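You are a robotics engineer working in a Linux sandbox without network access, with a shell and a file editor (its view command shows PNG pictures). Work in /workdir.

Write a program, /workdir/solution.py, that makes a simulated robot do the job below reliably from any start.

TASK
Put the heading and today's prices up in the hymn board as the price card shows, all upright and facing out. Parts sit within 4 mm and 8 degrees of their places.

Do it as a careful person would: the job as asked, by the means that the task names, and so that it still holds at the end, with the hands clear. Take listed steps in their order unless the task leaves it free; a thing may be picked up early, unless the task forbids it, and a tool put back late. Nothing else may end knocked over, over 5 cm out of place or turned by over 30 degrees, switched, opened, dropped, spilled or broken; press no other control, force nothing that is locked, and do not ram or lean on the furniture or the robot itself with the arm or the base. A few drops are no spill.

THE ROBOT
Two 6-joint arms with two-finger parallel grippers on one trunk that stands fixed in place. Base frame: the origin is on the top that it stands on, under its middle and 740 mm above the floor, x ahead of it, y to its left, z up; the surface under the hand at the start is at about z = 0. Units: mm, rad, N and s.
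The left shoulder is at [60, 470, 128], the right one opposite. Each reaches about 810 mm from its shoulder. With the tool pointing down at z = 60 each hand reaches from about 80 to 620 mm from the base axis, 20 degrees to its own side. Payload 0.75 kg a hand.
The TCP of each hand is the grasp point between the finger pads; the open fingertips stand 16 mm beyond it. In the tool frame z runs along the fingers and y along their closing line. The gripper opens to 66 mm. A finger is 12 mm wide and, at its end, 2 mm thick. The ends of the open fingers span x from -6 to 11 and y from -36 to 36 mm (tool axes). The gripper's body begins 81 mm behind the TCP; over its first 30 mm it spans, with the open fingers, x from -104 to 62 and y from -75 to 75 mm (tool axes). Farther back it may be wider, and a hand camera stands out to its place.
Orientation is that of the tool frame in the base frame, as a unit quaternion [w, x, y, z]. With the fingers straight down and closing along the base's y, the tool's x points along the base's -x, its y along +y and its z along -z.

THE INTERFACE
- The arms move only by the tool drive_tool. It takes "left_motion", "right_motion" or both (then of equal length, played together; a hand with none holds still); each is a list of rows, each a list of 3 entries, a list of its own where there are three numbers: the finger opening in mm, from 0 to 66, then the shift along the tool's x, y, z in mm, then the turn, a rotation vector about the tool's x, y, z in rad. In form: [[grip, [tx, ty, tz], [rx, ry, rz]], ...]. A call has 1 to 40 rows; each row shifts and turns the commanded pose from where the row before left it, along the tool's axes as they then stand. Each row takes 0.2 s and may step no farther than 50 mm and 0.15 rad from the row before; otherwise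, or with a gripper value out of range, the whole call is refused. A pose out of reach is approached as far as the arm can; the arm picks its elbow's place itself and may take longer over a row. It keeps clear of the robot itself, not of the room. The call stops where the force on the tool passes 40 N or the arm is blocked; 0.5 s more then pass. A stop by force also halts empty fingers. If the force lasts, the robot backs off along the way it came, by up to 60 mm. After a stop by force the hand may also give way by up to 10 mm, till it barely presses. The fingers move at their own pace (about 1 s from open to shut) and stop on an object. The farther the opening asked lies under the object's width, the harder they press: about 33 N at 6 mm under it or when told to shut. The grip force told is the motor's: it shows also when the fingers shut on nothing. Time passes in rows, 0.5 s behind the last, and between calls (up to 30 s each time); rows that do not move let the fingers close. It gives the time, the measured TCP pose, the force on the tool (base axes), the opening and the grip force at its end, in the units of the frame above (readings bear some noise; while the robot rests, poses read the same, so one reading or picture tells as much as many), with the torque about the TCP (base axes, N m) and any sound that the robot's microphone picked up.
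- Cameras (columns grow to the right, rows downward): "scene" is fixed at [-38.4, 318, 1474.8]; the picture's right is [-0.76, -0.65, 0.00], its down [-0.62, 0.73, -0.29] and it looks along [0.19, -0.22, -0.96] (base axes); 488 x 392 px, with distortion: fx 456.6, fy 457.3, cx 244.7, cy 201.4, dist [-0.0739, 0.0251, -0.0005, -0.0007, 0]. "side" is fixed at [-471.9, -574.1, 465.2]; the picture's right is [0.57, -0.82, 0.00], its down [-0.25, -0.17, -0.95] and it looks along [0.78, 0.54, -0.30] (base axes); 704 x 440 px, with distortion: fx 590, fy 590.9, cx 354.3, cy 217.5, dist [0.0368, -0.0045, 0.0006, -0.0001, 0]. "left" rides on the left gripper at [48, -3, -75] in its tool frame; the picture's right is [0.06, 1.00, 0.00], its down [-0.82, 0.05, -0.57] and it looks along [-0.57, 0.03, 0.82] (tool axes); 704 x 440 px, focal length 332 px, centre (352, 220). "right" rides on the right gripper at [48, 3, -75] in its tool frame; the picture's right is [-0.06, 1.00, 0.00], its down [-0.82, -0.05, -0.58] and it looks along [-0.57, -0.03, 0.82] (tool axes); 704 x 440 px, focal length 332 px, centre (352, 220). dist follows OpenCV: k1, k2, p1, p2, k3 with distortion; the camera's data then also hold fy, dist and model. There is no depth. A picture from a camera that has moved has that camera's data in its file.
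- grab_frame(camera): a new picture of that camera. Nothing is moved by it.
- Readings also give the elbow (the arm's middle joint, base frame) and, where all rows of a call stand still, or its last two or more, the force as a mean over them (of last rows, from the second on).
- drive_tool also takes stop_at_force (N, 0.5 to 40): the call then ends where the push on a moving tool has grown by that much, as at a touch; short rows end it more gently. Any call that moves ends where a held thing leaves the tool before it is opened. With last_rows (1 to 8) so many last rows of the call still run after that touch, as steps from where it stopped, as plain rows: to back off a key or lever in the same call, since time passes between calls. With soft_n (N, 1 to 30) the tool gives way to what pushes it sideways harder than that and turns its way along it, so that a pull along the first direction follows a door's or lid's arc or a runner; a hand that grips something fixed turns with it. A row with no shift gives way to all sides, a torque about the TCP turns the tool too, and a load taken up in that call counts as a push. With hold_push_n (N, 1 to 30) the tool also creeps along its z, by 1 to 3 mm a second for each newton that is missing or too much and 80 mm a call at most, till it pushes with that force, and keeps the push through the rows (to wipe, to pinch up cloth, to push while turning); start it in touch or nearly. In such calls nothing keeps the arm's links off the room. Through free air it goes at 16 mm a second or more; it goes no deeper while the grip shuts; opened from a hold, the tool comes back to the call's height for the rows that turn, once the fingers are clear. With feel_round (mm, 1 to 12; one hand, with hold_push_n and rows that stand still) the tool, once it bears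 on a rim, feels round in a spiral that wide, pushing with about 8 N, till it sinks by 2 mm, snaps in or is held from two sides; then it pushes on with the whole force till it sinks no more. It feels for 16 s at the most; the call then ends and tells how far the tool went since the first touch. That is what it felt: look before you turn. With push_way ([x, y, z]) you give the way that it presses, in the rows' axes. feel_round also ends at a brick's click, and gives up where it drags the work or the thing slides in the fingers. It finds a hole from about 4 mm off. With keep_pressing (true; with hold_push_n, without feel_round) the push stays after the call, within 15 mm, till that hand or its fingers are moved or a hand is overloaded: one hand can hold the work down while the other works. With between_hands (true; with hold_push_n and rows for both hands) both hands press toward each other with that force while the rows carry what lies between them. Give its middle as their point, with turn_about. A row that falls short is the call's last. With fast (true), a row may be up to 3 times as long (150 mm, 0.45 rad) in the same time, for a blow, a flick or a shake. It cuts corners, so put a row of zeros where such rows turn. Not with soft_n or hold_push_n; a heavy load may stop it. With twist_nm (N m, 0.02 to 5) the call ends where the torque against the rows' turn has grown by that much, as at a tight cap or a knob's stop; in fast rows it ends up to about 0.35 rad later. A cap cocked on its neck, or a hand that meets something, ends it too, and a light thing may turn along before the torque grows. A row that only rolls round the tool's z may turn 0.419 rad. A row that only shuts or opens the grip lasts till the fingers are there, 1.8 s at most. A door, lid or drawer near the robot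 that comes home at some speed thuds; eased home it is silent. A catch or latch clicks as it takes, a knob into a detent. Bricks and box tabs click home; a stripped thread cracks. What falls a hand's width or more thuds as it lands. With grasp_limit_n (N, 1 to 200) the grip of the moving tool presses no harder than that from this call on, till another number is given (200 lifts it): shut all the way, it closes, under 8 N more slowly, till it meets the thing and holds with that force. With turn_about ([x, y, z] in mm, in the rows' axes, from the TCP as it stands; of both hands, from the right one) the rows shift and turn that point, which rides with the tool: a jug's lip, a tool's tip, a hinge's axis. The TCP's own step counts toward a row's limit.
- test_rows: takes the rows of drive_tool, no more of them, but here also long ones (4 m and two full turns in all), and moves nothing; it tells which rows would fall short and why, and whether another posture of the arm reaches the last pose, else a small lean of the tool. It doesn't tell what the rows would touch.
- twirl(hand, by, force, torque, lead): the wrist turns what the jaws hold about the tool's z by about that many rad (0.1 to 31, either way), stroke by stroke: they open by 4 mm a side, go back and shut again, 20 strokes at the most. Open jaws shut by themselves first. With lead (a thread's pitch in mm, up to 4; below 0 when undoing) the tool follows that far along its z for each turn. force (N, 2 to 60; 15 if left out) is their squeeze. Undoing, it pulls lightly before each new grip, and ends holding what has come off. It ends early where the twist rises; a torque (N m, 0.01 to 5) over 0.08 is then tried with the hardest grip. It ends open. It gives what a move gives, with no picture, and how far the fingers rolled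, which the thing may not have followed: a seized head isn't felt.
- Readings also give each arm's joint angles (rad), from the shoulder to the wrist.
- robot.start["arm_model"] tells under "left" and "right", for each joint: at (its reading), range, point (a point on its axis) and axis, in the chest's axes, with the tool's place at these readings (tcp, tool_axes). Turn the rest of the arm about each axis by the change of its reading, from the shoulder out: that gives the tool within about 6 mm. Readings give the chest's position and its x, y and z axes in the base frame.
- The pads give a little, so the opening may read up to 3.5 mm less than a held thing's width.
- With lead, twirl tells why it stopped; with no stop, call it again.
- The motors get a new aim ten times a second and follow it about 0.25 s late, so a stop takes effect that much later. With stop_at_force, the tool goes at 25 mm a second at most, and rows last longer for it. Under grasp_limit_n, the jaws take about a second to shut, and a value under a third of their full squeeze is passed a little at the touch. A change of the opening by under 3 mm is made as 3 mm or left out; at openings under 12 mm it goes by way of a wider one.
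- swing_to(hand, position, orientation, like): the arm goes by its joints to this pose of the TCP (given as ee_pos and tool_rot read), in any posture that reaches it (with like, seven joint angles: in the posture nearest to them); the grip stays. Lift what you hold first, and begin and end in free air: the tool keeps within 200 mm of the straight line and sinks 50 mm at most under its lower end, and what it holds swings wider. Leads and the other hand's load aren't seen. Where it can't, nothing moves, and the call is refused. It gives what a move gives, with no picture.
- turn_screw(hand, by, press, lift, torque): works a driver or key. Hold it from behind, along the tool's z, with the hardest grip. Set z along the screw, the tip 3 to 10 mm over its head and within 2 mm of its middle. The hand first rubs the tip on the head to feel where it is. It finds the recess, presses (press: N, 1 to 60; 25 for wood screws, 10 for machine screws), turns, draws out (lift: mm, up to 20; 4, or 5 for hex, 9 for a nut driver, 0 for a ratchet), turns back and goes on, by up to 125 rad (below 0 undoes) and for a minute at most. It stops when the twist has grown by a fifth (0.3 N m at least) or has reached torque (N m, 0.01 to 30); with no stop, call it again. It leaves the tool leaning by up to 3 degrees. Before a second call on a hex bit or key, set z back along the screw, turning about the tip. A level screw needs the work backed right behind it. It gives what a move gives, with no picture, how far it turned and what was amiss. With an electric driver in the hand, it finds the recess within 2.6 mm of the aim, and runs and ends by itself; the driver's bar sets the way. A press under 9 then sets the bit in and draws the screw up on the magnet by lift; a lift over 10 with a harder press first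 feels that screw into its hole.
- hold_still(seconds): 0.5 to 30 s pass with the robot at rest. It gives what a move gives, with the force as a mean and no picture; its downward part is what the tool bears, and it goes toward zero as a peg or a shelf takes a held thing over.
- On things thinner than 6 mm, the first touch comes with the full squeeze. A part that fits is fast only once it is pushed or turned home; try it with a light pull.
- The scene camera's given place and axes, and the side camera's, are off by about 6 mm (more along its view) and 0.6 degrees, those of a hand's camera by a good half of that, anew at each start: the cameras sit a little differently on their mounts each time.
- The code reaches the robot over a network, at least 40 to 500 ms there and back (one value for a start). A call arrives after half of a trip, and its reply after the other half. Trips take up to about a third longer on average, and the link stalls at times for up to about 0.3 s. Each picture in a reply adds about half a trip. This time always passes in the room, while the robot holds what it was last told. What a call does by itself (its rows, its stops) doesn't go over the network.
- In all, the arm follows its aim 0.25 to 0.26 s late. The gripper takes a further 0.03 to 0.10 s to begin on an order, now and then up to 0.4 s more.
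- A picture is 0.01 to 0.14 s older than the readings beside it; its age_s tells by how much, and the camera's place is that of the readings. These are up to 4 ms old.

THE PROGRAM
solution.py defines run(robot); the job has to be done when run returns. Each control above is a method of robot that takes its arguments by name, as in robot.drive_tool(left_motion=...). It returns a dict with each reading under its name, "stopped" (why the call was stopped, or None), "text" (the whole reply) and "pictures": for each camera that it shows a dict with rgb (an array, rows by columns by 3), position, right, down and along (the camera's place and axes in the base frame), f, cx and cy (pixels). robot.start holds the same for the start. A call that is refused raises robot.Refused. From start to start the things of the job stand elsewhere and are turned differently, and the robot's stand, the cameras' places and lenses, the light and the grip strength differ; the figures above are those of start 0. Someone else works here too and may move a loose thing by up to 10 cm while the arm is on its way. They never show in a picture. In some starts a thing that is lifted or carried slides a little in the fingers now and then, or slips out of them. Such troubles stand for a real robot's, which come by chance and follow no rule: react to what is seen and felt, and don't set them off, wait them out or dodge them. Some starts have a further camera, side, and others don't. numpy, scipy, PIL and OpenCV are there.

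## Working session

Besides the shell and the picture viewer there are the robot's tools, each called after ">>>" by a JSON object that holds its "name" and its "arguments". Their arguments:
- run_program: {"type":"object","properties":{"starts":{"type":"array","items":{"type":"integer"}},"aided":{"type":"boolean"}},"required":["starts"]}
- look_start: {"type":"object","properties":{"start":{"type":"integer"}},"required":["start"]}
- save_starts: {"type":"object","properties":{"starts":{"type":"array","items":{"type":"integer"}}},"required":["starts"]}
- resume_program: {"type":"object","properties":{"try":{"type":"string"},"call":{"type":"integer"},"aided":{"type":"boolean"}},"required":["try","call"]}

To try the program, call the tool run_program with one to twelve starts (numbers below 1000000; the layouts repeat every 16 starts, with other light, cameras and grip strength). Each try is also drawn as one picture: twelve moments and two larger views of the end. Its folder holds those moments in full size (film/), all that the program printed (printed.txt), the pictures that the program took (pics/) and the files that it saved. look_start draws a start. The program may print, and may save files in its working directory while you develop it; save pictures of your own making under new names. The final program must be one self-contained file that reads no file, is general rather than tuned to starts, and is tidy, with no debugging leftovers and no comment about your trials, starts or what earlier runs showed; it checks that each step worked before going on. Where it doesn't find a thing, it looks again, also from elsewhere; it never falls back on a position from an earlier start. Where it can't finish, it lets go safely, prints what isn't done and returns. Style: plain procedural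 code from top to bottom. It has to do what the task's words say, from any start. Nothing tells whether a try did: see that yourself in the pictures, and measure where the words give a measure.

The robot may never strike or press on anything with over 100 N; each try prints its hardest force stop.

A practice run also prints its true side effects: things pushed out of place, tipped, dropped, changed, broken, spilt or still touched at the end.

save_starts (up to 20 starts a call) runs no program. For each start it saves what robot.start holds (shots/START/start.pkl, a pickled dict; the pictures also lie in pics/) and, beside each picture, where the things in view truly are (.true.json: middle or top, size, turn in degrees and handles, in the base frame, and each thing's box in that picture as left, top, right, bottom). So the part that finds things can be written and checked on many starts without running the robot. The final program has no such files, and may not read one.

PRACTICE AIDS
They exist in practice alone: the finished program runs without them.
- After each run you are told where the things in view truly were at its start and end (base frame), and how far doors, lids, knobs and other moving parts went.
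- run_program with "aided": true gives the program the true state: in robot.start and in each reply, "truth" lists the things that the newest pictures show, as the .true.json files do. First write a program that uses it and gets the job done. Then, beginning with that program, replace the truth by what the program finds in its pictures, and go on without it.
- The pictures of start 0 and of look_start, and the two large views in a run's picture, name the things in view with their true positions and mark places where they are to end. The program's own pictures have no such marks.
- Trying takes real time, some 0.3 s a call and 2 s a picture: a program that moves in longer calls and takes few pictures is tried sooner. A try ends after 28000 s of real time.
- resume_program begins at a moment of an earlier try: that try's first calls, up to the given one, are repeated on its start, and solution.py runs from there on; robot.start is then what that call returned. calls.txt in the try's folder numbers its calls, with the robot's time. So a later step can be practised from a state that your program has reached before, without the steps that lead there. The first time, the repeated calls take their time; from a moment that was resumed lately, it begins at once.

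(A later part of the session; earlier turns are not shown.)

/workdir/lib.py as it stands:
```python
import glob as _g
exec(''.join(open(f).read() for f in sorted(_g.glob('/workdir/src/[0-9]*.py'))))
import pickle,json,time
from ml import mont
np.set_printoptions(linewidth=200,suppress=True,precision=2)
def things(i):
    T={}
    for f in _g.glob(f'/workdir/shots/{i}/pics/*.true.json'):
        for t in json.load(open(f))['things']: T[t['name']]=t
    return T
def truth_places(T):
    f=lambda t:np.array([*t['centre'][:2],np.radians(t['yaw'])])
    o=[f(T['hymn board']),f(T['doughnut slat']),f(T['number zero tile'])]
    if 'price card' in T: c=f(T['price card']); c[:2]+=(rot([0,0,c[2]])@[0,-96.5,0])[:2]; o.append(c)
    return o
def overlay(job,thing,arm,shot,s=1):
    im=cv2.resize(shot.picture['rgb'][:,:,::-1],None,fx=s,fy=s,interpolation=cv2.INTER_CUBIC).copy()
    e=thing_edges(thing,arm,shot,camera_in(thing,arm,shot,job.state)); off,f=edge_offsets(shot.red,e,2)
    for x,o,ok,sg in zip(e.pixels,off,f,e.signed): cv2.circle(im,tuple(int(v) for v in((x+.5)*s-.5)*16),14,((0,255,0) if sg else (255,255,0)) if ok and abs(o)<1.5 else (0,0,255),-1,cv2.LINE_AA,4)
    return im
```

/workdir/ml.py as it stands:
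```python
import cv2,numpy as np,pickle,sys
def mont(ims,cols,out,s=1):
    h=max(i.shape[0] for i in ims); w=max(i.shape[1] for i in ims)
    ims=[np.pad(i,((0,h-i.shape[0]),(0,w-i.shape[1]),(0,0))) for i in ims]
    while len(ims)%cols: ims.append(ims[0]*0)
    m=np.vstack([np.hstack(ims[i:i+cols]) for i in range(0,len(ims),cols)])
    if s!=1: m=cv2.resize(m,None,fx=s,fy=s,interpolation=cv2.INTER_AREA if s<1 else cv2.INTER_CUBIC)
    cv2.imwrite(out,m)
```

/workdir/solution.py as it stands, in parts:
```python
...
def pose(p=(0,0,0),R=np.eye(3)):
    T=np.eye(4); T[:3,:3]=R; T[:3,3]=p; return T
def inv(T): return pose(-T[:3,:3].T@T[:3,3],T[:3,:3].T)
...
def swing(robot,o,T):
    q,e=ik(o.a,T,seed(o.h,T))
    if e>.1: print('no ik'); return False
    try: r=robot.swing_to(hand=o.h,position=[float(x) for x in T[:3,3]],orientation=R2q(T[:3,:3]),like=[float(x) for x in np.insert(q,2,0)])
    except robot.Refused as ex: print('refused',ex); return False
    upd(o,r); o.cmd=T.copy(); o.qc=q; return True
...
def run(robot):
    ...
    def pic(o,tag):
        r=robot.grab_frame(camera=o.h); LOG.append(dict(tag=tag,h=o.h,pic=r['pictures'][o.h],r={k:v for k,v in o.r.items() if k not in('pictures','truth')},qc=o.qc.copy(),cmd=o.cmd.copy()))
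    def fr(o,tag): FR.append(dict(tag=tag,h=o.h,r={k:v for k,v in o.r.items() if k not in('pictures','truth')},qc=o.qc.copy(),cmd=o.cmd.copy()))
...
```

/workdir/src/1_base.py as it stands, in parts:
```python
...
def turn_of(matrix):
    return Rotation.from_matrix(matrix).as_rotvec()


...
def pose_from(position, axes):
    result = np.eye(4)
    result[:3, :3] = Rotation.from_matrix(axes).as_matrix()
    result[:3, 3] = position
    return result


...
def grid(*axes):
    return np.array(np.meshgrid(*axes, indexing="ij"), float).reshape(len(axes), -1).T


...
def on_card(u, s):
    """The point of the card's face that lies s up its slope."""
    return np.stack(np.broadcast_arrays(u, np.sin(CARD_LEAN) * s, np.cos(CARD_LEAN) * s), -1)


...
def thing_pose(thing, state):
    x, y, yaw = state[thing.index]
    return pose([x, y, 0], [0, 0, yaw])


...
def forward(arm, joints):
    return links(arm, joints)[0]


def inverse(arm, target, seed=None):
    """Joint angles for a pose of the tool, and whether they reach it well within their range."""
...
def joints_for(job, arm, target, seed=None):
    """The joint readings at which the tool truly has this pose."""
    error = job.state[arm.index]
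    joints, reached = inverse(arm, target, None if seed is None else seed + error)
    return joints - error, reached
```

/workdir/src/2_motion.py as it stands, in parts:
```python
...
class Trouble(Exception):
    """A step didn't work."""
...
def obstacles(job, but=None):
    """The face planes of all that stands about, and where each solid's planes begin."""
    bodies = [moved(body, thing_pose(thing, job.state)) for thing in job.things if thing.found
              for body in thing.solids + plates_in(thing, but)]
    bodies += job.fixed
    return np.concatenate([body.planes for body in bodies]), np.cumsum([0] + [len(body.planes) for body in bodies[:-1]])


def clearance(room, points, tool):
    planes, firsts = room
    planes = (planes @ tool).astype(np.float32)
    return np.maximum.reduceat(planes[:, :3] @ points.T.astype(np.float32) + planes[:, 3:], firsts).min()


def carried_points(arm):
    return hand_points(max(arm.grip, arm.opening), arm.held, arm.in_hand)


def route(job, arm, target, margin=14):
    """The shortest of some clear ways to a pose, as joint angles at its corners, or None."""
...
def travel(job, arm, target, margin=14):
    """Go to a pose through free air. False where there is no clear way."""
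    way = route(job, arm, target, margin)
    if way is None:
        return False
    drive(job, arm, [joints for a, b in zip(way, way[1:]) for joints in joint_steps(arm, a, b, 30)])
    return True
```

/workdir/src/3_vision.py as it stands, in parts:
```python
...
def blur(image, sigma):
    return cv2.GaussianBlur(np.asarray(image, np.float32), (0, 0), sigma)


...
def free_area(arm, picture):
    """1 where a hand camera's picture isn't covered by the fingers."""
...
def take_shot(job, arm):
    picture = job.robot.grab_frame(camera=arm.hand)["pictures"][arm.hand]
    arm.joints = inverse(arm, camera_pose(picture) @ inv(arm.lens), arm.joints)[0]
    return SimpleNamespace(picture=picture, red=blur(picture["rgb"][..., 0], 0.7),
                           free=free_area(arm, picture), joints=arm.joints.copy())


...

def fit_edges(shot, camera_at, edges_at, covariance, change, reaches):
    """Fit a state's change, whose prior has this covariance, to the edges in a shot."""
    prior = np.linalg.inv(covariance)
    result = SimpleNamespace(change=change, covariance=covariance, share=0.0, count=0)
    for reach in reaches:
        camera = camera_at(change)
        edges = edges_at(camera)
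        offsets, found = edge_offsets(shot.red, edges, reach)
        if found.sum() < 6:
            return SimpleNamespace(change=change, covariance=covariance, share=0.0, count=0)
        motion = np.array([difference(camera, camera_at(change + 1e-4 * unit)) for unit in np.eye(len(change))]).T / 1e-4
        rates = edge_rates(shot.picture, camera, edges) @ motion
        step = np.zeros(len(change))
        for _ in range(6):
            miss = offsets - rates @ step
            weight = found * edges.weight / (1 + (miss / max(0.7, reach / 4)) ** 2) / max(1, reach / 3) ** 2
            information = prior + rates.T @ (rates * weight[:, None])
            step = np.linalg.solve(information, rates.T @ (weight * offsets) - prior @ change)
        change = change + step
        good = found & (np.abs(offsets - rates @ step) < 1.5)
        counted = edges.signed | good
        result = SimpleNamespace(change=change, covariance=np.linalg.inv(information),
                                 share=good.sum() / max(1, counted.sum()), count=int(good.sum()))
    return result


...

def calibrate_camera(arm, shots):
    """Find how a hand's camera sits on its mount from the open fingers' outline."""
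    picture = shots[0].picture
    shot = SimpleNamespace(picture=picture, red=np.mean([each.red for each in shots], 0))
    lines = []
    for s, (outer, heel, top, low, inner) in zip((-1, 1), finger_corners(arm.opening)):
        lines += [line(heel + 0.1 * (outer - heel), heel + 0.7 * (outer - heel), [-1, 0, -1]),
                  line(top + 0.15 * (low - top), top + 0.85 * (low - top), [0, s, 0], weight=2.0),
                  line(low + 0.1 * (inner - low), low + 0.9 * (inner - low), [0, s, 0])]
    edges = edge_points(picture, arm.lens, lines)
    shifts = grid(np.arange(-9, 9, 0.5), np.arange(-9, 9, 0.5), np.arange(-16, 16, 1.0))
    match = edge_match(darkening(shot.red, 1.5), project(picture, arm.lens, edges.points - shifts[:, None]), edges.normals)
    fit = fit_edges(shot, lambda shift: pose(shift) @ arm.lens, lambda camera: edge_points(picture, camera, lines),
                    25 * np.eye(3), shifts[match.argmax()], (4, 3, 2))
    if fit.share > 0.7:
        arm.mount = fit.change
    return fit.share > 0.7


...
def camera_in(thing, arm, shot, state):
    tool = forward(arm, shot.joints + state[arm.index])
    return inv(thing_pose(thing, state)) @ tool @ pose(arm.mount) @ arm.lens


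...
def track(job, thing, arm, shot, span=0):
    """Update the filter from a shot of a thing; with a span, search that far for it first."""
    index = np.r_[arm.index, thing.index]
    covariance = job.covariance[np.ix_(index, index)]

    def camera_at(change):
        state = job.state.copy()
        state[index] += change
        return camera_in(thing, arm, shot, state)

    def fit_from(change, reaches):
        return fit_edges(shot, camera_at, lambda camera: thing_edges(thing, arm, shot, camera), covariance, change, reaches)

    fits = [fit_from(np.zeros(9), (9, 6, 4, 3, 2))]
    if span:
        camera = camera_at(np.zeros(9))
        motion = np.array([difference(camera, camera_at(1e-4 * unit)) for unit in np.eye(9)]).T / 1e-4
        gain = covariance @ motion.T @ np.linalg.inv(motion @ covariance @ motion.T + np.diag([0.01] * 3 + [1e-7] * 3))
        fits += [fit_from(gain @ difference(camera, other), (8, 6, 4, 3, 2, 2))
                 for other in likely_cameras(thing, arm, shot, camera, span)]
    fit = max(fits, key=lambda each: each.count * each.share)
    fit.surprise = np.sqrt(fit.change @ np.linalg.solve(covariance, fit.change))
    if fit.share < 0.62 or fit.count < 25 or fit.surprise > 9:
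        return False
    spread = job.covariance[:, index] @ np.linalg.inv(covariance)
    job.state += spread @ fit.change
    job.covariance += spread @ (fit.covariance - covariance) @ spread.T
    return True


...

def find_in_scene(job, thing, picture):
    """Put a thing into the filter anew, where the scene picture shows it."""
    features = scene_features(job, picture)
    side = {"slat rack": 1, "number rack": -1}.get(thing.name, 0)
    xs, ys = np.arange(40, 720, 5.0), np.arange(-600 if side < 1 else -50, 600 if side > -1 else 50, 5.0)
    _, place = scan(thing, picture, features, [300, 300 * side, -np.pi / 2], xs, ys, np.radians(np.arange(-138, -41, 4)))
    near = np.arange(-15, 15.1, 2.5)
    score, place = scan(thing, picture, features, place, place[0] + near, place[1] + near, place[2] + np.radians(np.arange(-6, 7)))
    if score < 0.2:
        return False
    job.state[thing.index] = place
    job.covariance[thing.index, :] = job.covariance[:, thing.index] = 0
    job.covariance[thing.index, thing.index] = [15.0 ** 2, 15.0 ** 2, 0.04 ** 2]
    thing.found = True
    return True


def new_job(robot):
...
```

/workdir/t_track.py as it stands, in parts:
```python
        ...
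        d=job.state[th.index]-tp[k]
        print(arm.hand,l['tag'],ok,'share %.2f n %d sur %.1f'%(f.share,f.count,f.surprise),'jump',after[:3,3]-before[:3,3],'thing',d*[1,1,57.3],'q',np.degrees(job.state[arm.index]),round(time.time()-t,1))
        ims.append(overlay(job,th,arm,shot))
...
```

View /workdir/v/m.png

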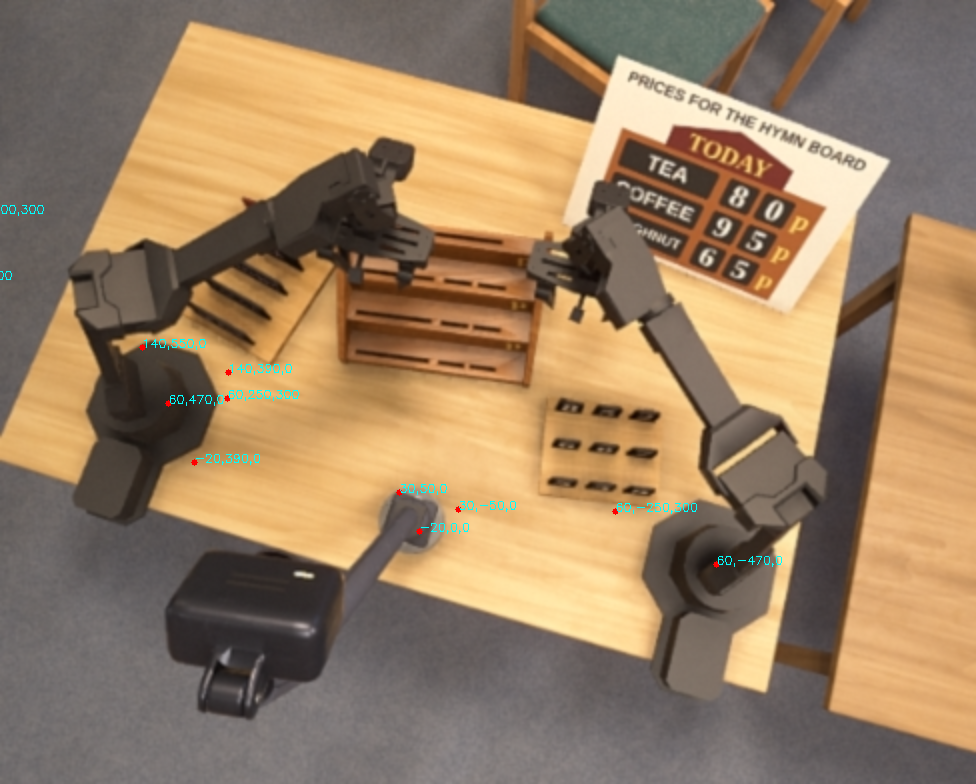

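```bash
cd /workdir; cat > src/5_survey.py <<'E'


# ---------------------------------------------------------------- looking round

def hand_turn(azimuth, tilt):
    """A hand pointing down, its camera on the front side of a thing or turned from there, leaning back by tilt."""
    down = pose_from([0, 0, 0], np.c_[[0, -1, 0], [-1, 0, 0], [0, 0, -1]])
    return pose(turn=[0, 0, np.radians(azimuth)]) @ down @ pose(turn=[0, -np.radians(tilt), 0])


def view_pose(arm, frame, azimuth, elevation, distance):
    """The tool's pose at which its camera sees a frame's origin above the fingertips."""
    aim = arm.lens[:3, 3] + distance * np.array([-np.sin(np.radians(17)), 0, np.cos(np.radians(17))])
    return frame @ hand_turn(azimuth, 73 - elevation) @ pose(-aim)


def park(job, arm):
    target = pose([15, arm.side * 235, 290]) @ hand_turn(90 + arm.side * 80, 12)
    if not travel(job, arm, target, 25):
        raise Trouble(f"the {arm.hand} arm has no clear way back")


def find_things(job, things):
    picture = job.robot.grab_frame(camera="scene")["pictures"]["scene"]
    return [thing for thing in things if not find_in_scene(job, thing, picture)]


def views_of(job, arm, frame, views, margin=25):
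    """Go to each of the views that is within reach, and give a shot from there."""
    for view in views:
        target = view_pose(arm, frame, *view)
        if clearance(obstacles(job), carried_points(arm), target) > margin and travel(job, arm, target, margin):
            yield take_shot(job, arm)


def learn_arm(job, arm):
    """Calibrate an arm and its camera on the board."""
    frame = thing_pose(job.board, job.state) @ pose([-arm.side * 50, -10, 100])
    views = [(-arm.side * azimuth, elevation, distance) for azimuth, elevation, distance in
             ((90, 60, 330), (50, 55, 320), (70, 45, 300), (100, 50, 290), (30, 60, 300), (80, 65, 290))]
    shots = []
    for shot in views_of(job, arm, frame, views, 30):
        shots.append(shot)
        if len(shots) >= 3 and calibrate_camera(arm, shots):
            break
    else:
        raise Trouble(f"the {arm.hand} camera doesn't show the fingers")
    if sum(track(job, job.board, arm, shot, 60) for shot in shots) < 2:
        raise Trouble(f"the {arm.hand} camera doesn't show the board")


FACE_VIEWS = sorted(grid([0, -20, 20, -40, 40, -55, 55], [52, 60, 68, 75], [210, 260]).tolist(),
                    key=lambda view: view[2] / np.cos(np.radians(view[0])) / np.cos(np.radians(view[1])))
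E
cat > src/6_explore.py <<'E'


def run(robot):
    job = new_job(robot)
    for arm in job.arms:
        swing(job, arm, joints_for(job, arm, pose([0, 0, 35]) @ arm.read, arm.joints)[0])
    find_things(job, [job.board, job.card])
    for arm in job.arms:
        park(job, arm)
    print(find_things(job, job.things))
    for arm, rack in zip(job.arms, (job.slats, job.tiles)):
        learn_arm(job, arm)
        first = True
        for slot in rack.slots[::-1]:
            if slot.frame[0, 3] == 0:
                frame = thing_pose(rack, job.state) @ slot.frame @ pose([0, -3, 36])
                for shot in views_of(job, arm, frame, FACE_VIEWS):
                    track(job, rack, arm, shot, 60 if first else 0)
                    first = False
                    break
        if arm.hand == 'right':
            for k, (low, high) in enumerate(CARD_ROWS):
                frame = thing_pose(job.card, job.state) @ pose(on_card(-15, (low + high) / 2))
                for shot in views_of(job, arm, frame, FACE_VIEWS and [(a, e, d) for a in (0, 20, -20, 40) for e in (50, 60, 40) for d in (280, 320)]):
                    track(job, job.card, arm, shot, 60 if k == 0 else 0)
                    break
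        park(job, arm)
E
cat > dev.py <<'E'


# ================= development hooks
import pickle as _pickle, time as _time, traceback as _tb
np.set_printoptions(linewidth=200, suppress=True, precision=1)
_LOG = []
_FITS = []
_OUT = open('dev.txt', 'w')
def _p(*a):
    print(*a, file=_OUT, flush=True)
def _snap(job):
    import copy
    return copy.deepcopy({k: v for k, v in vars(job).items() if k != 'robot'})
def _wrap(name, after, before=None):
    inner = globals()[name]
    def outer(*a, **k):
        memo = before(*a, **k) if before else None
        r = inner(*a, **k)
        after(r, memo, *a, **k)
        return r
    globals()[name] = outer
_wrap('fit_edges', lambda r, m, *a, **k: _FITS.append(r))
def _tb4(job, thing, arm, shot, span=0):
    _FITS.clear()
    return camera_in(thing, arm, shot, job.state) @ inv(pose(arm.mount) @ arm.lens), _snap(job)
def _taf(r, m, job, thing, arm, shot, span=0):
    f = max(_FITS, key=lambda e: e.count * e.share)
    after = camera_in(thing, arm, shot, job.state) @ inv(pose(arm.mount) @ arm.lens)
    ok, enc = cv2.imencode('.png', shot.picture['rgb'])
    _p('  track#%d' % len(_LOG), arm.hand, thing.name, span, r, 'share %.2f n %d sur %.1f' % (f.share, f.count, getattr(f, 'surprise', -1)), 'at', after[:3, 3], 'jump', after[:3, 3] - m[0][:3, 3], np.degrees(turn_of(after[:3, :3] @ m[0][:3, :3].T)))
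    _LOG.append(dict(before=m[1], state=job.state.copy(), thing=job.things.index(thing), arm=job.arms.index(arm), png=enc, picture={k: v for k, v in shot.picture.items() if k != 'rgb'}, joints=shot.joints, opening=getattr(shot, 'opening', arm.opening), ok=r))
_wrap('track', _taf, _tb4)
_wrap('calibrate_camera', lambda r, m, arm, shots: _p('calib', arm.hand, r, arm.mount, len(shots), '%.2f' % _FITS[-1].share, arm.lens[:3, 3]))
_wrap('find_in_scene', lambda r, m, job, thing, p: _p('scene', thing.name, r, job.state[thing.index] * [1, 1, 57.3]))
def _daf(r, m, job, arm, path, free=True):
    _p('    drive', arm.hand, len(path), 'miss mm', forward(arm, arm.joints)[:3, 3] - forward(arm, path[-1])[:3, 3], 'mrad', 1000 * (arm.joints - path[-1]), 'way', arm.way.astype(int), 'F', arm.force, 'op', arm.opening, 'call', _CALLS[0])
_wrap('drive', _daf)
_wrap('route', lambda r, m, job, arm, *a, **k: _p('    route', r is not None, '%.1fs' % (_time.process_time() - m)) if r is None or _time.process_time() - m > 1.5 else 0, lambda *a, **k: _time.process_time())
_CALLS = [0]
_TRUTH = {}
class _Robot:
    def __init__(self, robot):
        self._r = robot; self.start = robot.start; self.Refused = robot.Refused
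    def __getattr__(self, name):
        def call(**k):
            _CALLS[0] += 1
            r = getattr(self._r, name)(**k)
            extra = [l for l in r.get('text', '').split('\n') if not l.startswith(('left', 'right', 'time_s', 'chest', 'truth'))]
            if r.get('stopped') or (extra and name != 'grab_frame'): _p('    !!', name, _CALLS[0], r.get('stopped'), extra)
            t = r.get('truth')
            if t: _TRUTH['now'] = t['things'] if isinstance(t, dict) else t
            return r
        return call
_run = run
def run(robot):
    try:
        _run(_Robot(robot))
    except Exception:
        _p(_tb.format_exc()); print(_tb.format_exc()[-600:])
    _p('cpu', _time.process_time())
    _pickle.dump(_LOG, open('log.pkl', 'wb'))
E
cat > mk.sh <<'E'
cd /workdir; cat src/[0-9]*.py > solution.py; [ "$1" = final ] || cat dev.py >> solution.py; python -c "import solution"
E
sh mk.sh; cat > t_p.py <<'E'
from lib import *
S=pickle.load(open('shots/0/start.pkl','rb')); job=new_job(SimpleNamespace(start=S))
for arm in job.arms:
    target = pose([15, arm.side * 235, 290]) @ hand_turn(90 + arm.side * 80, 12); print(target, inverse(arm,target)); t=time.time(); print(route(job,arm,target,25),time.time()-t)
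print(len(HAND_BODY))
E
python t_p.py
```

```text
[[  0.17   0.98  -0.04  15.  ]
 [  0.96  -0.17  -0.2  235.  ]
 [ -0.21   0.    -0.98 290.  ]
 [  0.     0.     0.     1.  ]] (array([ 1.76, -0.51,  1.86, -0.  ,  1.59,  0.02]), True)
[[ 0.92  0.42  0.85  0.    1.9   0.91]
 [ 0.92  0.42  0.85  0.    1.9   0.91]
 [ 1.76 -0.51  1.86 -0.    1.59  0.02]
 [ 1.76 -0.51  1.86 -0.    1.59  0.02]] 0.11957454681396484
[[   0.17   -0.98   -0.04   15.  ]
 [  -0.96   -0.17    0.2  -235.  ]
 [  -0.21    0.     -0.98  290.  ]
 [   0.      0.      0.      1.  ]] (array([ 1.76, -0.51,  1.86, -0.  ,  1.59,  0.02]), True)
[[ 0.88  0.14  1.26  0.    1.77  0.87]
 [ 0.88  0.14  1.26  0.    1.77  0.87]
 [ 1.76 -0.51  1.86 -0.    1.59  0.02]
 [ 1.76 -0.51  1.86 -0.    1.59  0.02]] 0.08773064613342285
383
```

>>> {"name": "run_program", "arguments": {"starts": [0,5,7]}}

```text
start 0: the program ran to its end; ended at 74 s after 29 calls; force stops 0; side effects: none; picture: runs/005_start0/film.png
truly, at the start (base frame, mm): hymn board middle [247.0, 48.0, 111.0], turned -90.0 degrees; heading board middle [422.0, 335.0, 50.0], turned -116.0 degrees; tea slat middle [377.0, 358.0, 38.0], turned -116.0 degrees; number eight tile middle [297.0, -199.0, 38.0], turned -75.0 degrees; number zero tile middle [254.0, -272.0, 38.0], turned -75.0 degrees; coffee slat middle [243.0, 424.0, 38.0], turned -116.0 degrees; number nine tile middle [211.0, -345.0, 38.0], turned -75.0 degrees; number five tile middle [312.0, -257.0, 38.0], turned -75.0 degrees; doughnut slat middle [332.0, 380.0, 38.0], turned -116.0 degrees; number six tile middle [239.0, -214.0, 38.0], turned -75.0 degrees; number five tile middle [181.0, -229.0, 38.0], turned -75.0 degrees; number two tile middle [327.0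, -315.0, 38.0], turned -75.0 degrees; number seven tile middle [269.0, -330.0, 38.0], turned -75.0 degrees; number three tile middle [196.0, -287.0, 38.0], turned -75.0 degrees; number rack middle [254.0, -272.0, 9.0], turned -75.0 degrees; price card middle [546.0, -310.0, 133.0], turned -108.0 degrees
truly, at the end (base frame, mm): hymn board middle [247.0, 48.0, 111.0], turned -90.0 degrees; heading board middle [422.0, 335.0, 50.0], turned -116.0 degrees; tea slat middle [377.0, 358.0, 38.0], turned -116.0 degrees; number eight tile middle [297.0, -199.0, 38.0], turned -75.0 degrees; number zero tile middle [254.0, -272.0, 38.0], turned -75.0 degrees; coffee slat middle [243.0, 424.0, 38.0], turned -116.0 degrees; number nine tile middle [211.0, -345.0, 38.0], turned -75.0 degrees; number five tile middle [312.0, -257.0, 38.0], turned -75.0 degrees; doughnut slat middle [332.0, 380.0, 38.0], turned -116.0 degrees; number six tile middle [239.0, -214.0, 38.0], turned -75.0 degrees; number five tile middle [181.0, -229.0, 38.0], turned -75.0 degrees; number three tile middle [196.0, -287.0, 38.0], turned -75.0 degrees; number rack middle [254.0, -272.0, 9.0], turned -75.0 degrees; number seven tile middle [269.0, -330.0, 38.0], turned -75.0 degrees; number two tile middle [327.0, -315.0, 38.0], turned -75.0 degrees; cocoa slat middle [287.0, 402.0, 38.0], turned -116.0 degrees
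[]
Traceback (most recent call last):
  File "solution.py", line 945, in run
    _run(_Robot(robot))
    ~~~~^^^^^^^^^^^^^^^
  File "solution.py", line 873, in run
    learn_arm(job, arm)
    ~~~~~~~~~^^^^^^^^^^
  File "solution.py", line 857, in learn_arm
    raise Trouble(f"the {arm.hand} camera doesn't show the board")
<run_path>.Trouble: the right camera doesn't show the board

start 5: the program ran to its end; ended at 70 s after 27 calls; force stops 0; side effects: none; picture: runs/005_start5/film.png
truly, at the start (base frame, mm): hymn board middle [243.0, 95.0, 111.0], turned -99.0 degrees; heading board middle [407.0, 433.0, 50.0], turned -83.0 degrees; tea slat middle [357.0, 427.0, 38.0], turned -83.0 degrees; number eight tile middle [318.0, -141.0, 38.0], turned -64.0 degrees; number zero tile middle [291.0, -222.0, 38.0], turned -64.0 degrees; coffee slat middle [208.0, 407.0, 38.0], turned -83.0 degrees; number nine tile middle [264.0, -302.0, 38.0], turned -64.0 degrees; number five tile middle [345.0, -195.0, 38.0], turned -64.0 degrees; doughnut slat middle [308.0, 420.0, 38.0], turned -83.0 degrees; number six tile middle [265.0, -168.0, 38.0], turned -64.0 degrees; number five tile middle [211.0, -194.0, 38.0], turned -64.0 degrees; number three tile middle [237.0, -248.0, 38.0], turned -64.0 degrees; number rack middle [291.0, -222.0, 9.0], turned -64.0 degrees; number two tile middle [371.0, -249.0, 38.0], turned -64.0 degrees; number seven tile middle [318.0, -276.0, 38.0], turned -64.0 degrees; cocoa slat middle [258.0, 414.0, 38.0], turned -83.0 degrees
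truly, at the end (base frame, mm): hymn board middle [243.0, 95.0, 111.0], turned -99.0 degrees; heading board middle [407.0, 433.0, 50.0], turned -83.0 degrees; tea slat middle [357.0, 427.0, 38.0], turned -83.0 degrees; number eight tile middle [318.0, -141.0, 38.0], turned -64.0 degrees; number zero tile middle [291.0, -222.0, 38.0], turned -64.0 degrees; coffee slat middle [208.0, 407.0, 38.0], turned -83.0 degrees; number nine tile middle [264.0, -302.0, 38.0], turned -64.0 degrees; number five tile middle [345.0, -195.0, 38.0], turned -64.0 degrees; doughnut slat middle [308.0, 420.0, 38.0], turned -83.0 degrees; number six tile middle [265.0, -168.0, 38.0], turned -64.0 degrees; number five tile middle [211.0, -194.0, 38.0], turned -64.0 degrees; number three tile middle [237.0, -248.0, 38.0], turned -64.0 degrees; number rack middle [291.0, -222.0, 9.0], turned -64.0 degrees; cocoa slat middle [258.0, 414.0, 38.0], turned -83.0 degrees; number seven tile middle [318.0, -276.0, 38.0], turned -64.0 degrees; number two tile middle [371.0, -249.0, 38.0], turned -64.0 degrees
[]
Traceback (most recent call last):
  File "solution.py", line 945, in run
    _run(_Robot(robot))
    ~~~~^^^^^^^^^^^^^^^
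  File "solution.py", line 873, in run
    learn_arm(job, arm)
    ~~~~~~~~~^^^^^^^^^^
  File "solution.py", line 855, in learn_arm
    raise Trouble(f"the {arm.hand} camera doesn't show the fingers")
<run_path>.Trouble: the right camera doesn't show the fingers

start 7: the program ran to its end; ended at 56 s after 23 calls; force stops 0; side effects: none; picture: runs/005_start7/film.png
truly, at the start (base frame, mm): hymn board middle [188.0, 108.0, 111.0], turned -83.0 degrees; heading board middle [407.0, 448.0, 50.0], turned -77.0 degrees; tea slat middle [358.0, 437.0, 38.0], turned -77.0 degrees; number eight tile middle [285.0, -169.0, 38.0], turned -113.0 degrees; number zero tile middle [206.0, -201.0, 38.0], turned -113.0 degrees; coffee slat middle [212.0, 404.0, 38.0], turned -77.0 degrees; number nine tile middle [127.0, -233.0, 38.0], turned -113.0 degrees; number five tile middle [261.0, -225.0, 38.0], turned -113.0 degrees; doughnut slat middle [309.0, 426.0, 38.0], turned -77.0 degrees; number six tile middle [229.0, -146.0, 38.0], turned -113.0 degrees; number five tile middle [174.0, -122.0, 38.0], turned -113.0 degrees; cocoa slat middle [261.0, 415.0, 38.0], turned -77.0 degrees; slat rack middle [309.0, 426.0, 9.0], turned -77.0 degrees; number two tile middle [238.0, -280.0, 38.0], turned -113.0 degrees; price card middle [523.0, -288.0, 133.0], turned -77.0 degrees; number seven tile middle [183.0, -256.0, 38.0], turned -113.0 degrees
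truly, at the end (base frame, mm): hymn board middle [188.0, 108.0, 111.0], turned -83.0 degrees; heading board middle [407.0, 448.0, 50.0], turned -77.0 degrees; tea slat middle [358.0, 437.0, 38.0], turned -77.0 degrees; number eight tile middle [285.0, -169.0, 38.0], turned -113.0 degrees; number zero tile middle [206.0, -201.0, 38.0], turned -113.0 degrees; coffee slat middle [212.0, 404.0, 38.0], turned -77.0 degrees; number nine tile middle [127.0, -233.0, 38.0], turned -113.0 degrees; number five tile middle [261.0, -225.0, 38.0], turned -113.0 degrees; doughnut slat middle [309.0, 426.0, 38.0], turned -77.0 degrees; number six tile middle [229.0, -146.0, 38.0], turned -113.0 degrees; number five tile middle [174.0, -122.0, 38.0], turned -113.0 degrees; number three tile middle [151.0, -178.0, 38.0], turned -113.0 degrees; number seven tile middle [183.0, -256.0, 38.0], turned -113.0 degrees; number two tile middle [238.0, -280.0, 38.0], turned -113.0 degrees; number rack middle [206.0, -201.0, 9.0], turned -113.0 degrees; cocoa slat middle [261.0, 415.0, 38.0], turned -77.0 degrees
[]
Traceback (most recent call last):
  File "solution.py", line 945, in run
    _run(_Robot(robot))
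    ~~~~^^^^^^^^^^^^^^^
  File "solution.py", line 873, in run
    learn_arm(job, arm)
    ~~~~~~~~~^^^^^^^^^^
  File "solution.py", line 855, in learn_arm
    raise Trouble(f"the {arm.hand} camera doesn't show the fingers")
<run_path>.Trouble: the right camera doesn't show the fingers
```

```bash
cd /workdir; ls runs/005_start0 runs/005_start0/pics | head -30; cut -c1-220 runs/005_start0/dev.txt | head -50; grep -v drive runs/005_start5/dev.txt | head -24 | cut -c1-200;  grep -v drive runs/005_start7/dev.txt | head -24 | cut -c1-200
```

```text
runs/005_start0:
calls.txt
dev.txt
film
film.png
log.pkl
pics
printed.txt
solution.py

runs/005_start0/pics:
000_left.json
000_left.png
000_right.json
000_right.png
000_scene.json
000_scene.png
000_side.json
000_side.png
003_scene.json
003_scene.png
008_scene.json
008_scene.png
011_left.json
011_left.png
013_left.json
013_left.png
016_left.json
016_left.png
019_left.json
scene hymn board True [250.   32.5 -90. ]
scene price card True [ 462.5 -292.5 -107. ]
    drive left 33 miss mm [-0.2 -0.1  0.7] mrad [ 2.2  0.4 -2.5 -1.7  1.2  1.4] way [ 1 -1  1 -1 -1 -1] F [-0.2 -4.1  4.3] op 65.9 call 4
    drive right 25 miss mm [ 0.1 -0.4  1. ] mrad [-1.1 -5.   1.   1.2 -2.7 -1.5] way [ 1 -1  1 -1 -1 -1] F [-1.   3.1  4.2] op 65.9 call 5
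scene hymn board True [250.   37.5 -90. ]
scene slat rack True [ 327.5  365.  -116. ]
scene number rack True [ 250. -275.  -75.]
scene price card True [ 460. -290. -109.]
    drive left 20 miss mm [-0.4  0.3 -0.6] mrad [ 1.2  0.9  0.4 -1.3  3.2 -3.2] way [-1  1 -1  1  1 -1] F [-4.2  3.7 -6.1] op 65.9 call 7
    drive left 14 miss mm [-0.6  0.3  1.3] mrad [-1.2 -3.8 -0.3  4.3 -0.9 -5. ] way [ 1 -1  1 -1 -1  1] F [ 1.7 -6.1  4.1] op 65.9 call 9
    drive left 12 miss mm [-0.7  0.1  1.8] mrad [ 2.4 -3.6 -2.2 -0.7  1.1  4. ] way [-1 -1  1  1 -1 -1] F [ 0.6 -4.6  3.9] op 65.9 call 11
calib left True [-1.2  3.1 -3.1] 3 0.78 [ 48.6  -2.8 -74.9]
  track#0 left hymn board 60 True share 0.89 n 828 sur 1.9 at [-138.   -11.7  324.9] jump [12.3 -3.2  1.5] [-0.7 -0.8  7.9]
  track#1 left hymn board 60 True share 0.91 n 765 sur 6.1 at [-124.9  -88.6  308.9] jump [-1.7 -2.6 -0.4] [-0.3 -0.4 -0.2]
  track#2 left hymn board 60 True share 0.88 n 759 sur 4.8 at [-164.8  -59.2  273. ] jump [-0.4  0.3 -1.1] [-0.1 -0.1 -0.1]
    drive left 16 miss mm [ 0.3  0.3 -1. ] mrad [ 1.1  1.   2.8 -4.4 -5.4 -3.4] way [-1  1  1 -1 -1 -1] F [-0.2 -0.2  2.4] op 65.9 call 13
  track#3 left slat rack 60 True share 0.63 n 127 sur 3.0 at [-11.   30.5 155. ] jump [-8.1 -9.5  1.1] [ 0.2 -0.   5.9]
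    drive left 6 miss mm [ 0.1  0.1 -0.3] mrad [ 1.2 -1.5  3.  -2.2 -5.2  8.8] way [-1 -1  1  1  1 -1] F [ 5.5 -2.   1.2] op 65.9 call 15
  track#4 left slat rack 0 False share 0.60 n 102 sur 1.9 at [ -2.2 -10.  154.8] jump [0. 0. 0.] [0. 0. 0.]
    drive left 6 miss mm [0.1 0.1 0.5] mrad [-1.3  0.7 -2.4  0.7  3.   4.2] way [-1 -1  1  1  1 -1] F [ 4.6 -1.8  1.4] op 65.9 call 17
  track#5 left slat rack 0 False share 0.57 n 136 sur 2.2 at [ -2.6 -60.2 155.6] jump [0. 0. 0.] [0. 0. 0.]
    drive left 7 miss mm [ 0.5 -0.   0.3] mrad [-3.   2.6 -1.9  3.1  0.3 -0.3] way [-1 -1  1  1  1 -1] F [ 3.  -1.8  3.1] op 65.9 call 19
  track#6 left slat rack 0 False share 0.54 n 147 sur 2.2 at [  -2.2 -110.2  155.4] jump [0. 0. 0.] [0. 0. 0.]
    drive left 9 miss mm [-0.3  0.  -0.5] mrad [ 1.  -0.4  1.4 -1.2 -0.3 -2.7] way [-1 -1  1  1  1 -1] F [ 2.6 -2.   1.9] op 65.9 call 21
  track#7 left slat rack 0 False share 0.58 n 130 sur 2.0 at [  -2.1 -160.5  154.5] jump [0. 0. 0.] [0. 0. 0.]
    drive left 38 miss mm [-0.1 -0.2 -1.9] mrad [-1.2  1.6  5.2  1.9 -3.5  1.9] way [ 1  1 -1 -1  1  1] F [ 1.5  2.4 -3.6] op 65.9 call 23
    drive right 18 miss mm [ 0.6 -0.5 -0.5] mrad [-1.8  2.9 -2.4 -0.5  5.3  2.3] way [-1  1 -1  1  1 -1] F [-3.4 -5.7 -5.7] op 65.9 call 24
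    drive right 15 miss mm [-0.3  0.5  1.5] mrad [-1.8  3.2 -8.7  5.8  8.1 -6.7] way [ 1 -1  1 -1 -1  1] F [1.8 4.  3.6] op 65.9 call 26
    drive right 14 miss mm [-0.5  0.  -0.6] mrad [ 3.2 -1.6  3.3 -4.  -3.5 -1.9] way [-1  1 -1  1  1 -1] F [-3.5 -4.5 -3.5] op 65.9 call 28
calib right True [-1.2 -3.7  0.4] 3 0.75 [ 48.6   2.5 -74.2]
  track#8 right hymn board 60 True share 0.95 n 982 sur 8.1 at [176.4 -46.4 324.3] jump [ 24.9 -39.    0.3] [ 0.7 -2.  -4.9]
  track#9 right hymn board 60 False share 0.91 n 868 sur 9.6 at [203.4 -86.1 263.9] jump [0. 0. 0.] [0. 0. 0.]
  track#10 right hymn board 60 False share 0.93 n 828 sur 13.3 at [184.6 -32.4 267.5] jump [0. 0. 0.] [0. 0. 0.]
Traceback (most recent call last):
  File "solution.py", line 945, in run
    _run(_Robot(robot))
    ~~~~^^^^^^^^^^^^^^^
  File "solution.py", line 873, in run
    learn_arm(job, arm)
    ~~~~~~~~~^^^^^^^^^^
  File "solution.py", line 857, in learn_arm
    raise Trouble(f"the {arm.hand} camera doesn't show the board")
<run_path>.Trouble: the right camera doesn't show the board

cpu 11.706690389
scene hymn board True [265. 150. -99.]
scene price card True [ 495. -315.  -75.]
scene hymn board True [257.5 100.  -99. ]
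scene slat rack True [320.  417.5 -83. ]
scene number rack True [ 305. -215.  -64.]
scene price card True [ 495. -315.  -75.]
calib left True [-3.5 -1.7  2.6] 3 0.81 [ 48.5  -2.3 -74.8]
  track#0 left hymn board 60 True share 0.89 n 833 sur 1.6 at [-160.    -2.4  325.6] jump [-8.1  7.   3.9] [-1.2 -2.   2.4]
  track#1 left hymn board 60 True share 0.90 n 781 sur 6.1 at [-147.3  -76.9  309.6] jump [ 0.6 -0.8 -0.8] [-0.2  0.2 -0. ]
  track#2 left hymn board 60 True share 0.84 n 700 sur 5.4 at [-186.6  -48.   274.3] jump [ 0.   0.1 -0.8] [-0.2  0.  -0.1]
  track#3 left slat rack 60 False share 0.56 n 95 sur 3.3 at [ -4.2  38.6 152.4] jump [0. 0. 0.] [0. 0. 0.]
  track#4 left slat rack 0 False share 0.09 n 17 sur 1.1 at [ -2.8 -12.7 155.1] jump [0. 0. 0.] [0. 0. 0.]
  track#5 left slat rack 0 False share 0.07 n 16 sur 0.4 at [ -2.2 -59.3 157.3] jump [0. 0. 0.] [0. 0. 0.]
  track#6 left slat rack 0 False share 0.05 n 13 sur 0.6 at [  -2.8 -109.9  156.6] jump [0. 0. 0.] [0. 0. 0.]
  track#7 left slat rack 0 False share 0.12 n 36 sur 0.5 at [  -0.3 -145.1  163.6] jump [0. 0. 0.] [0. 0. 0.]
    route False 0.4s
Traceback (most recent call last):
  File "solution.py", line 945, in run
    _run(_Robot(robot))
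    ~~~~^^^^^^^^^^^^^^^
  File "solution.py", line 873, in run
    learn_arm(job, arm)
    ~~~~~~~~~^^^^^^^^^^
  File "solution.py", line 855, in learn_arm
scene hymn board True [190.  102.5 -84. ]
scene price card True [ 437.5 -317.5  -76. ]
scene hymn board True [190.  102.5 -84. ]
scene slat rack True [307.5 415.  -77. ]
scene number rack True [ 202.5 -207.5 -112. ]
scene price card True [ 435.  -312.5  -77. ]
calib left True [ 5.1  2.1 -2.6] 3 0.83 [ 46.6  -3.3 -74.7]
  track#0 left hymn board 60 True share 0.93 n 945 sur 1.4 at [-146.4   -7.   322.4] jump [ 6.9 -2.1  0.2] [ 2.3  0.4 -3.4]
  track#1 left hymn board 60 True share 0.93 n 842 sur 6.5 at [-133.4  -85.9  306. ] jump [-0.8 -1.2 -1.4] [-0.1  0.4 -0.1]
  track#2 left hymn board 60 True share 0.93 n 872 sur 4.2 at [-173.1  -55.3  267.5] jump [-0.3  1.2 -0.8] [-0.3 -0.1 -0.1]
  track#3 left slat rack 60 True share 0.67 n 136 sur 3.4 at [-15.3  37.6 154.8] jump [-13.2   1.    1.3] [ 0.2 -0.2  6.8]
  track#4 left slat rack 0 True share 0.71 n 146 sur 2.4 at [ -3.  -11.4 154.3] jump [-1.3  0.  -0.3] [-0.1 -0.  -0. ]
  track#5 left slat rack 0 True share 0.69 n 178 sur 2.0 at [ -3.2 -61.6 153.6] jump [-0.9  0.3 -0.1] [-0.   0.1 -0. ]
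  track#6 left slat rack 0 True share 0.70 n 211 sur 1.7 at [  -3.9 -111.6  153.7] jump [-0.7  0.3 -0.3] [ 0.   0.1 -0.1]
  track#7 left slat rack 0 True share 0.69 n 171 sur 1.6 at [  -3.6 -147.   161.1] jump [-0.5  0.1 -0.1] [0.  0.1 0.1]
    route False 0.4s
    route False 1.1s
    route False 0.3s
Traceback (most recent call last):
  File "solution.py", line 945, in run
    _run(_Robot(robot))
    ~~~~^^^^^^^^^^^^^^^
  File "solution.py", line 873, in run
    learn_arm(job, arm)
```

```bash
cd /workdir; cat >> lib.py <<'E'
def load(run):
    return pickle.load(open(f'/workdir/runs/{run}/log.pkl','rb'))
def restore(l):
    import copy
    job=SimpleNamespace(**copy.deepcopy(l['before'])); arm=job.arms[l['arm']]; th=job.things[l['thing']]
    p=dict(l['picture'],rgb=cv2.imdecode(l['png'],1))
    return job,th,arm,SimpleNamespace(picture=p,red=blur(p['rgb'][...,0],.7),free=free_area(arm,p),joints=l['joints'],opening=l['opening'])
def show(run,ks,cols=2,out='/workdir/v/m.png',s=1):
    L=load(run); ims=[]
    for k in ks:
        job,th,arm,shot=restore(L[k]); job.state=L[k]['state']; im=overlay(job,th,arm,shot); cv2.putText(im,str(k),(5,430),0,.7,(255,255,255),2); ims.append(im)
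    mont(ims,cols,out,s)
E
cat > t_a.py <<'E'
from lib import *
L=load('005_start0')
for l in L: print(np.degrees(l['state'][:12]),l['state'][12:18]*np.tile([1,1,57.3],2), np.sqrt(np.diag(l['before']['covariance']))[12:15])
show('005_start0',[0,2,3,5,7,8])
E
python t_a.py
```

```text
[-0.25  0.06 -0.25 -0.04 -0.79  5.67  0.    0.    0.    0.    0.    0.  ] [ 251.71   47.64  -92.04  327.5   365.   -116.01] [15.   15.    0.04]
[ 4.12  1.09 -1.04  0.   -1.22  6.81  0.    0.    0.    0.    0.    0.  ] [ 225.29   27.57  -95.2   327.5   365.   -116.01] [7.72 4.97 0.03]
[ 4.74  0.73 -0.56 -0.13 -1.43  7.32  0.    0.    0.    0.    0.    0.  ] [ 221.62   27.39  -95.25  327.5   365.   -116.01] [2.78 1.14 0.01]
[ 4.67  0.65 -0.67 -0.1  -1.41  7.38  0.    0.    0.    0.    0.    0.  ] [ 222.09   27.58  -95.16  333.53  356.87 -121.78] [1.88 0.79 0.01]
[ 4.67  0.65 -0.67 -0.1  -1.41  7.38  0.    0.    0.    0.    0.    0.  ] [ 222.09   27.58  -95.16  333.53  356.87 -121.78] [1.83 0.77 0.01]
[ 4.67  0.65 -0.67 -0.1  -1.41  7.38  0.    0.    0.    0.    0.    0.  ] [ 222.09   27.58  -95.16  333.53  356.87 -121.78] [1.83 0.77 0.01]
[ 4.67  0.65 -0.67 -0.1  -1.41  7.38  0.    0.    0.    0.    0.    0.  ] [ 222.09   27.58  -95.16  333.53  356.87 -121.78] [1.83 0.77 0.01]
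[ 4.67  0.65 -0.67 -0.1  -1.41  7.38  0.    0.    0.    0.    0.    0.  ] [ 222.09   27.58  -95.16  333.53  356.87 -121.78] [1.83 0.77 0.01]
[ 3.82  0.59 -0.58 -0.12 -1.48  7.69  4.99 -4.71  4.94 -2.98  1.05  8.03] [ 228.99   30.42  -93.95  334.95  360.67 -120.6 ] [1.83 0.77 0.01]
[ 3.82  0.59 -0.58 -0.12 -1.48  7.69  4.99 -4.71  4.94 -2.98  1.05  8.03] [ 228.99   30.42  -93.95  334.95  360.67 -120.6 ] [1.6  0.68 0.  ]
[ 3.82  0.59 -0.58 -0.12 -1.48  7.69  4.99 -4.71  4.94 -2.98  1.05  8.03] [ 228.99   30.42  -93.95  334.95  360.67 -120.6 ] [1.6  0.68 0.  ]
```

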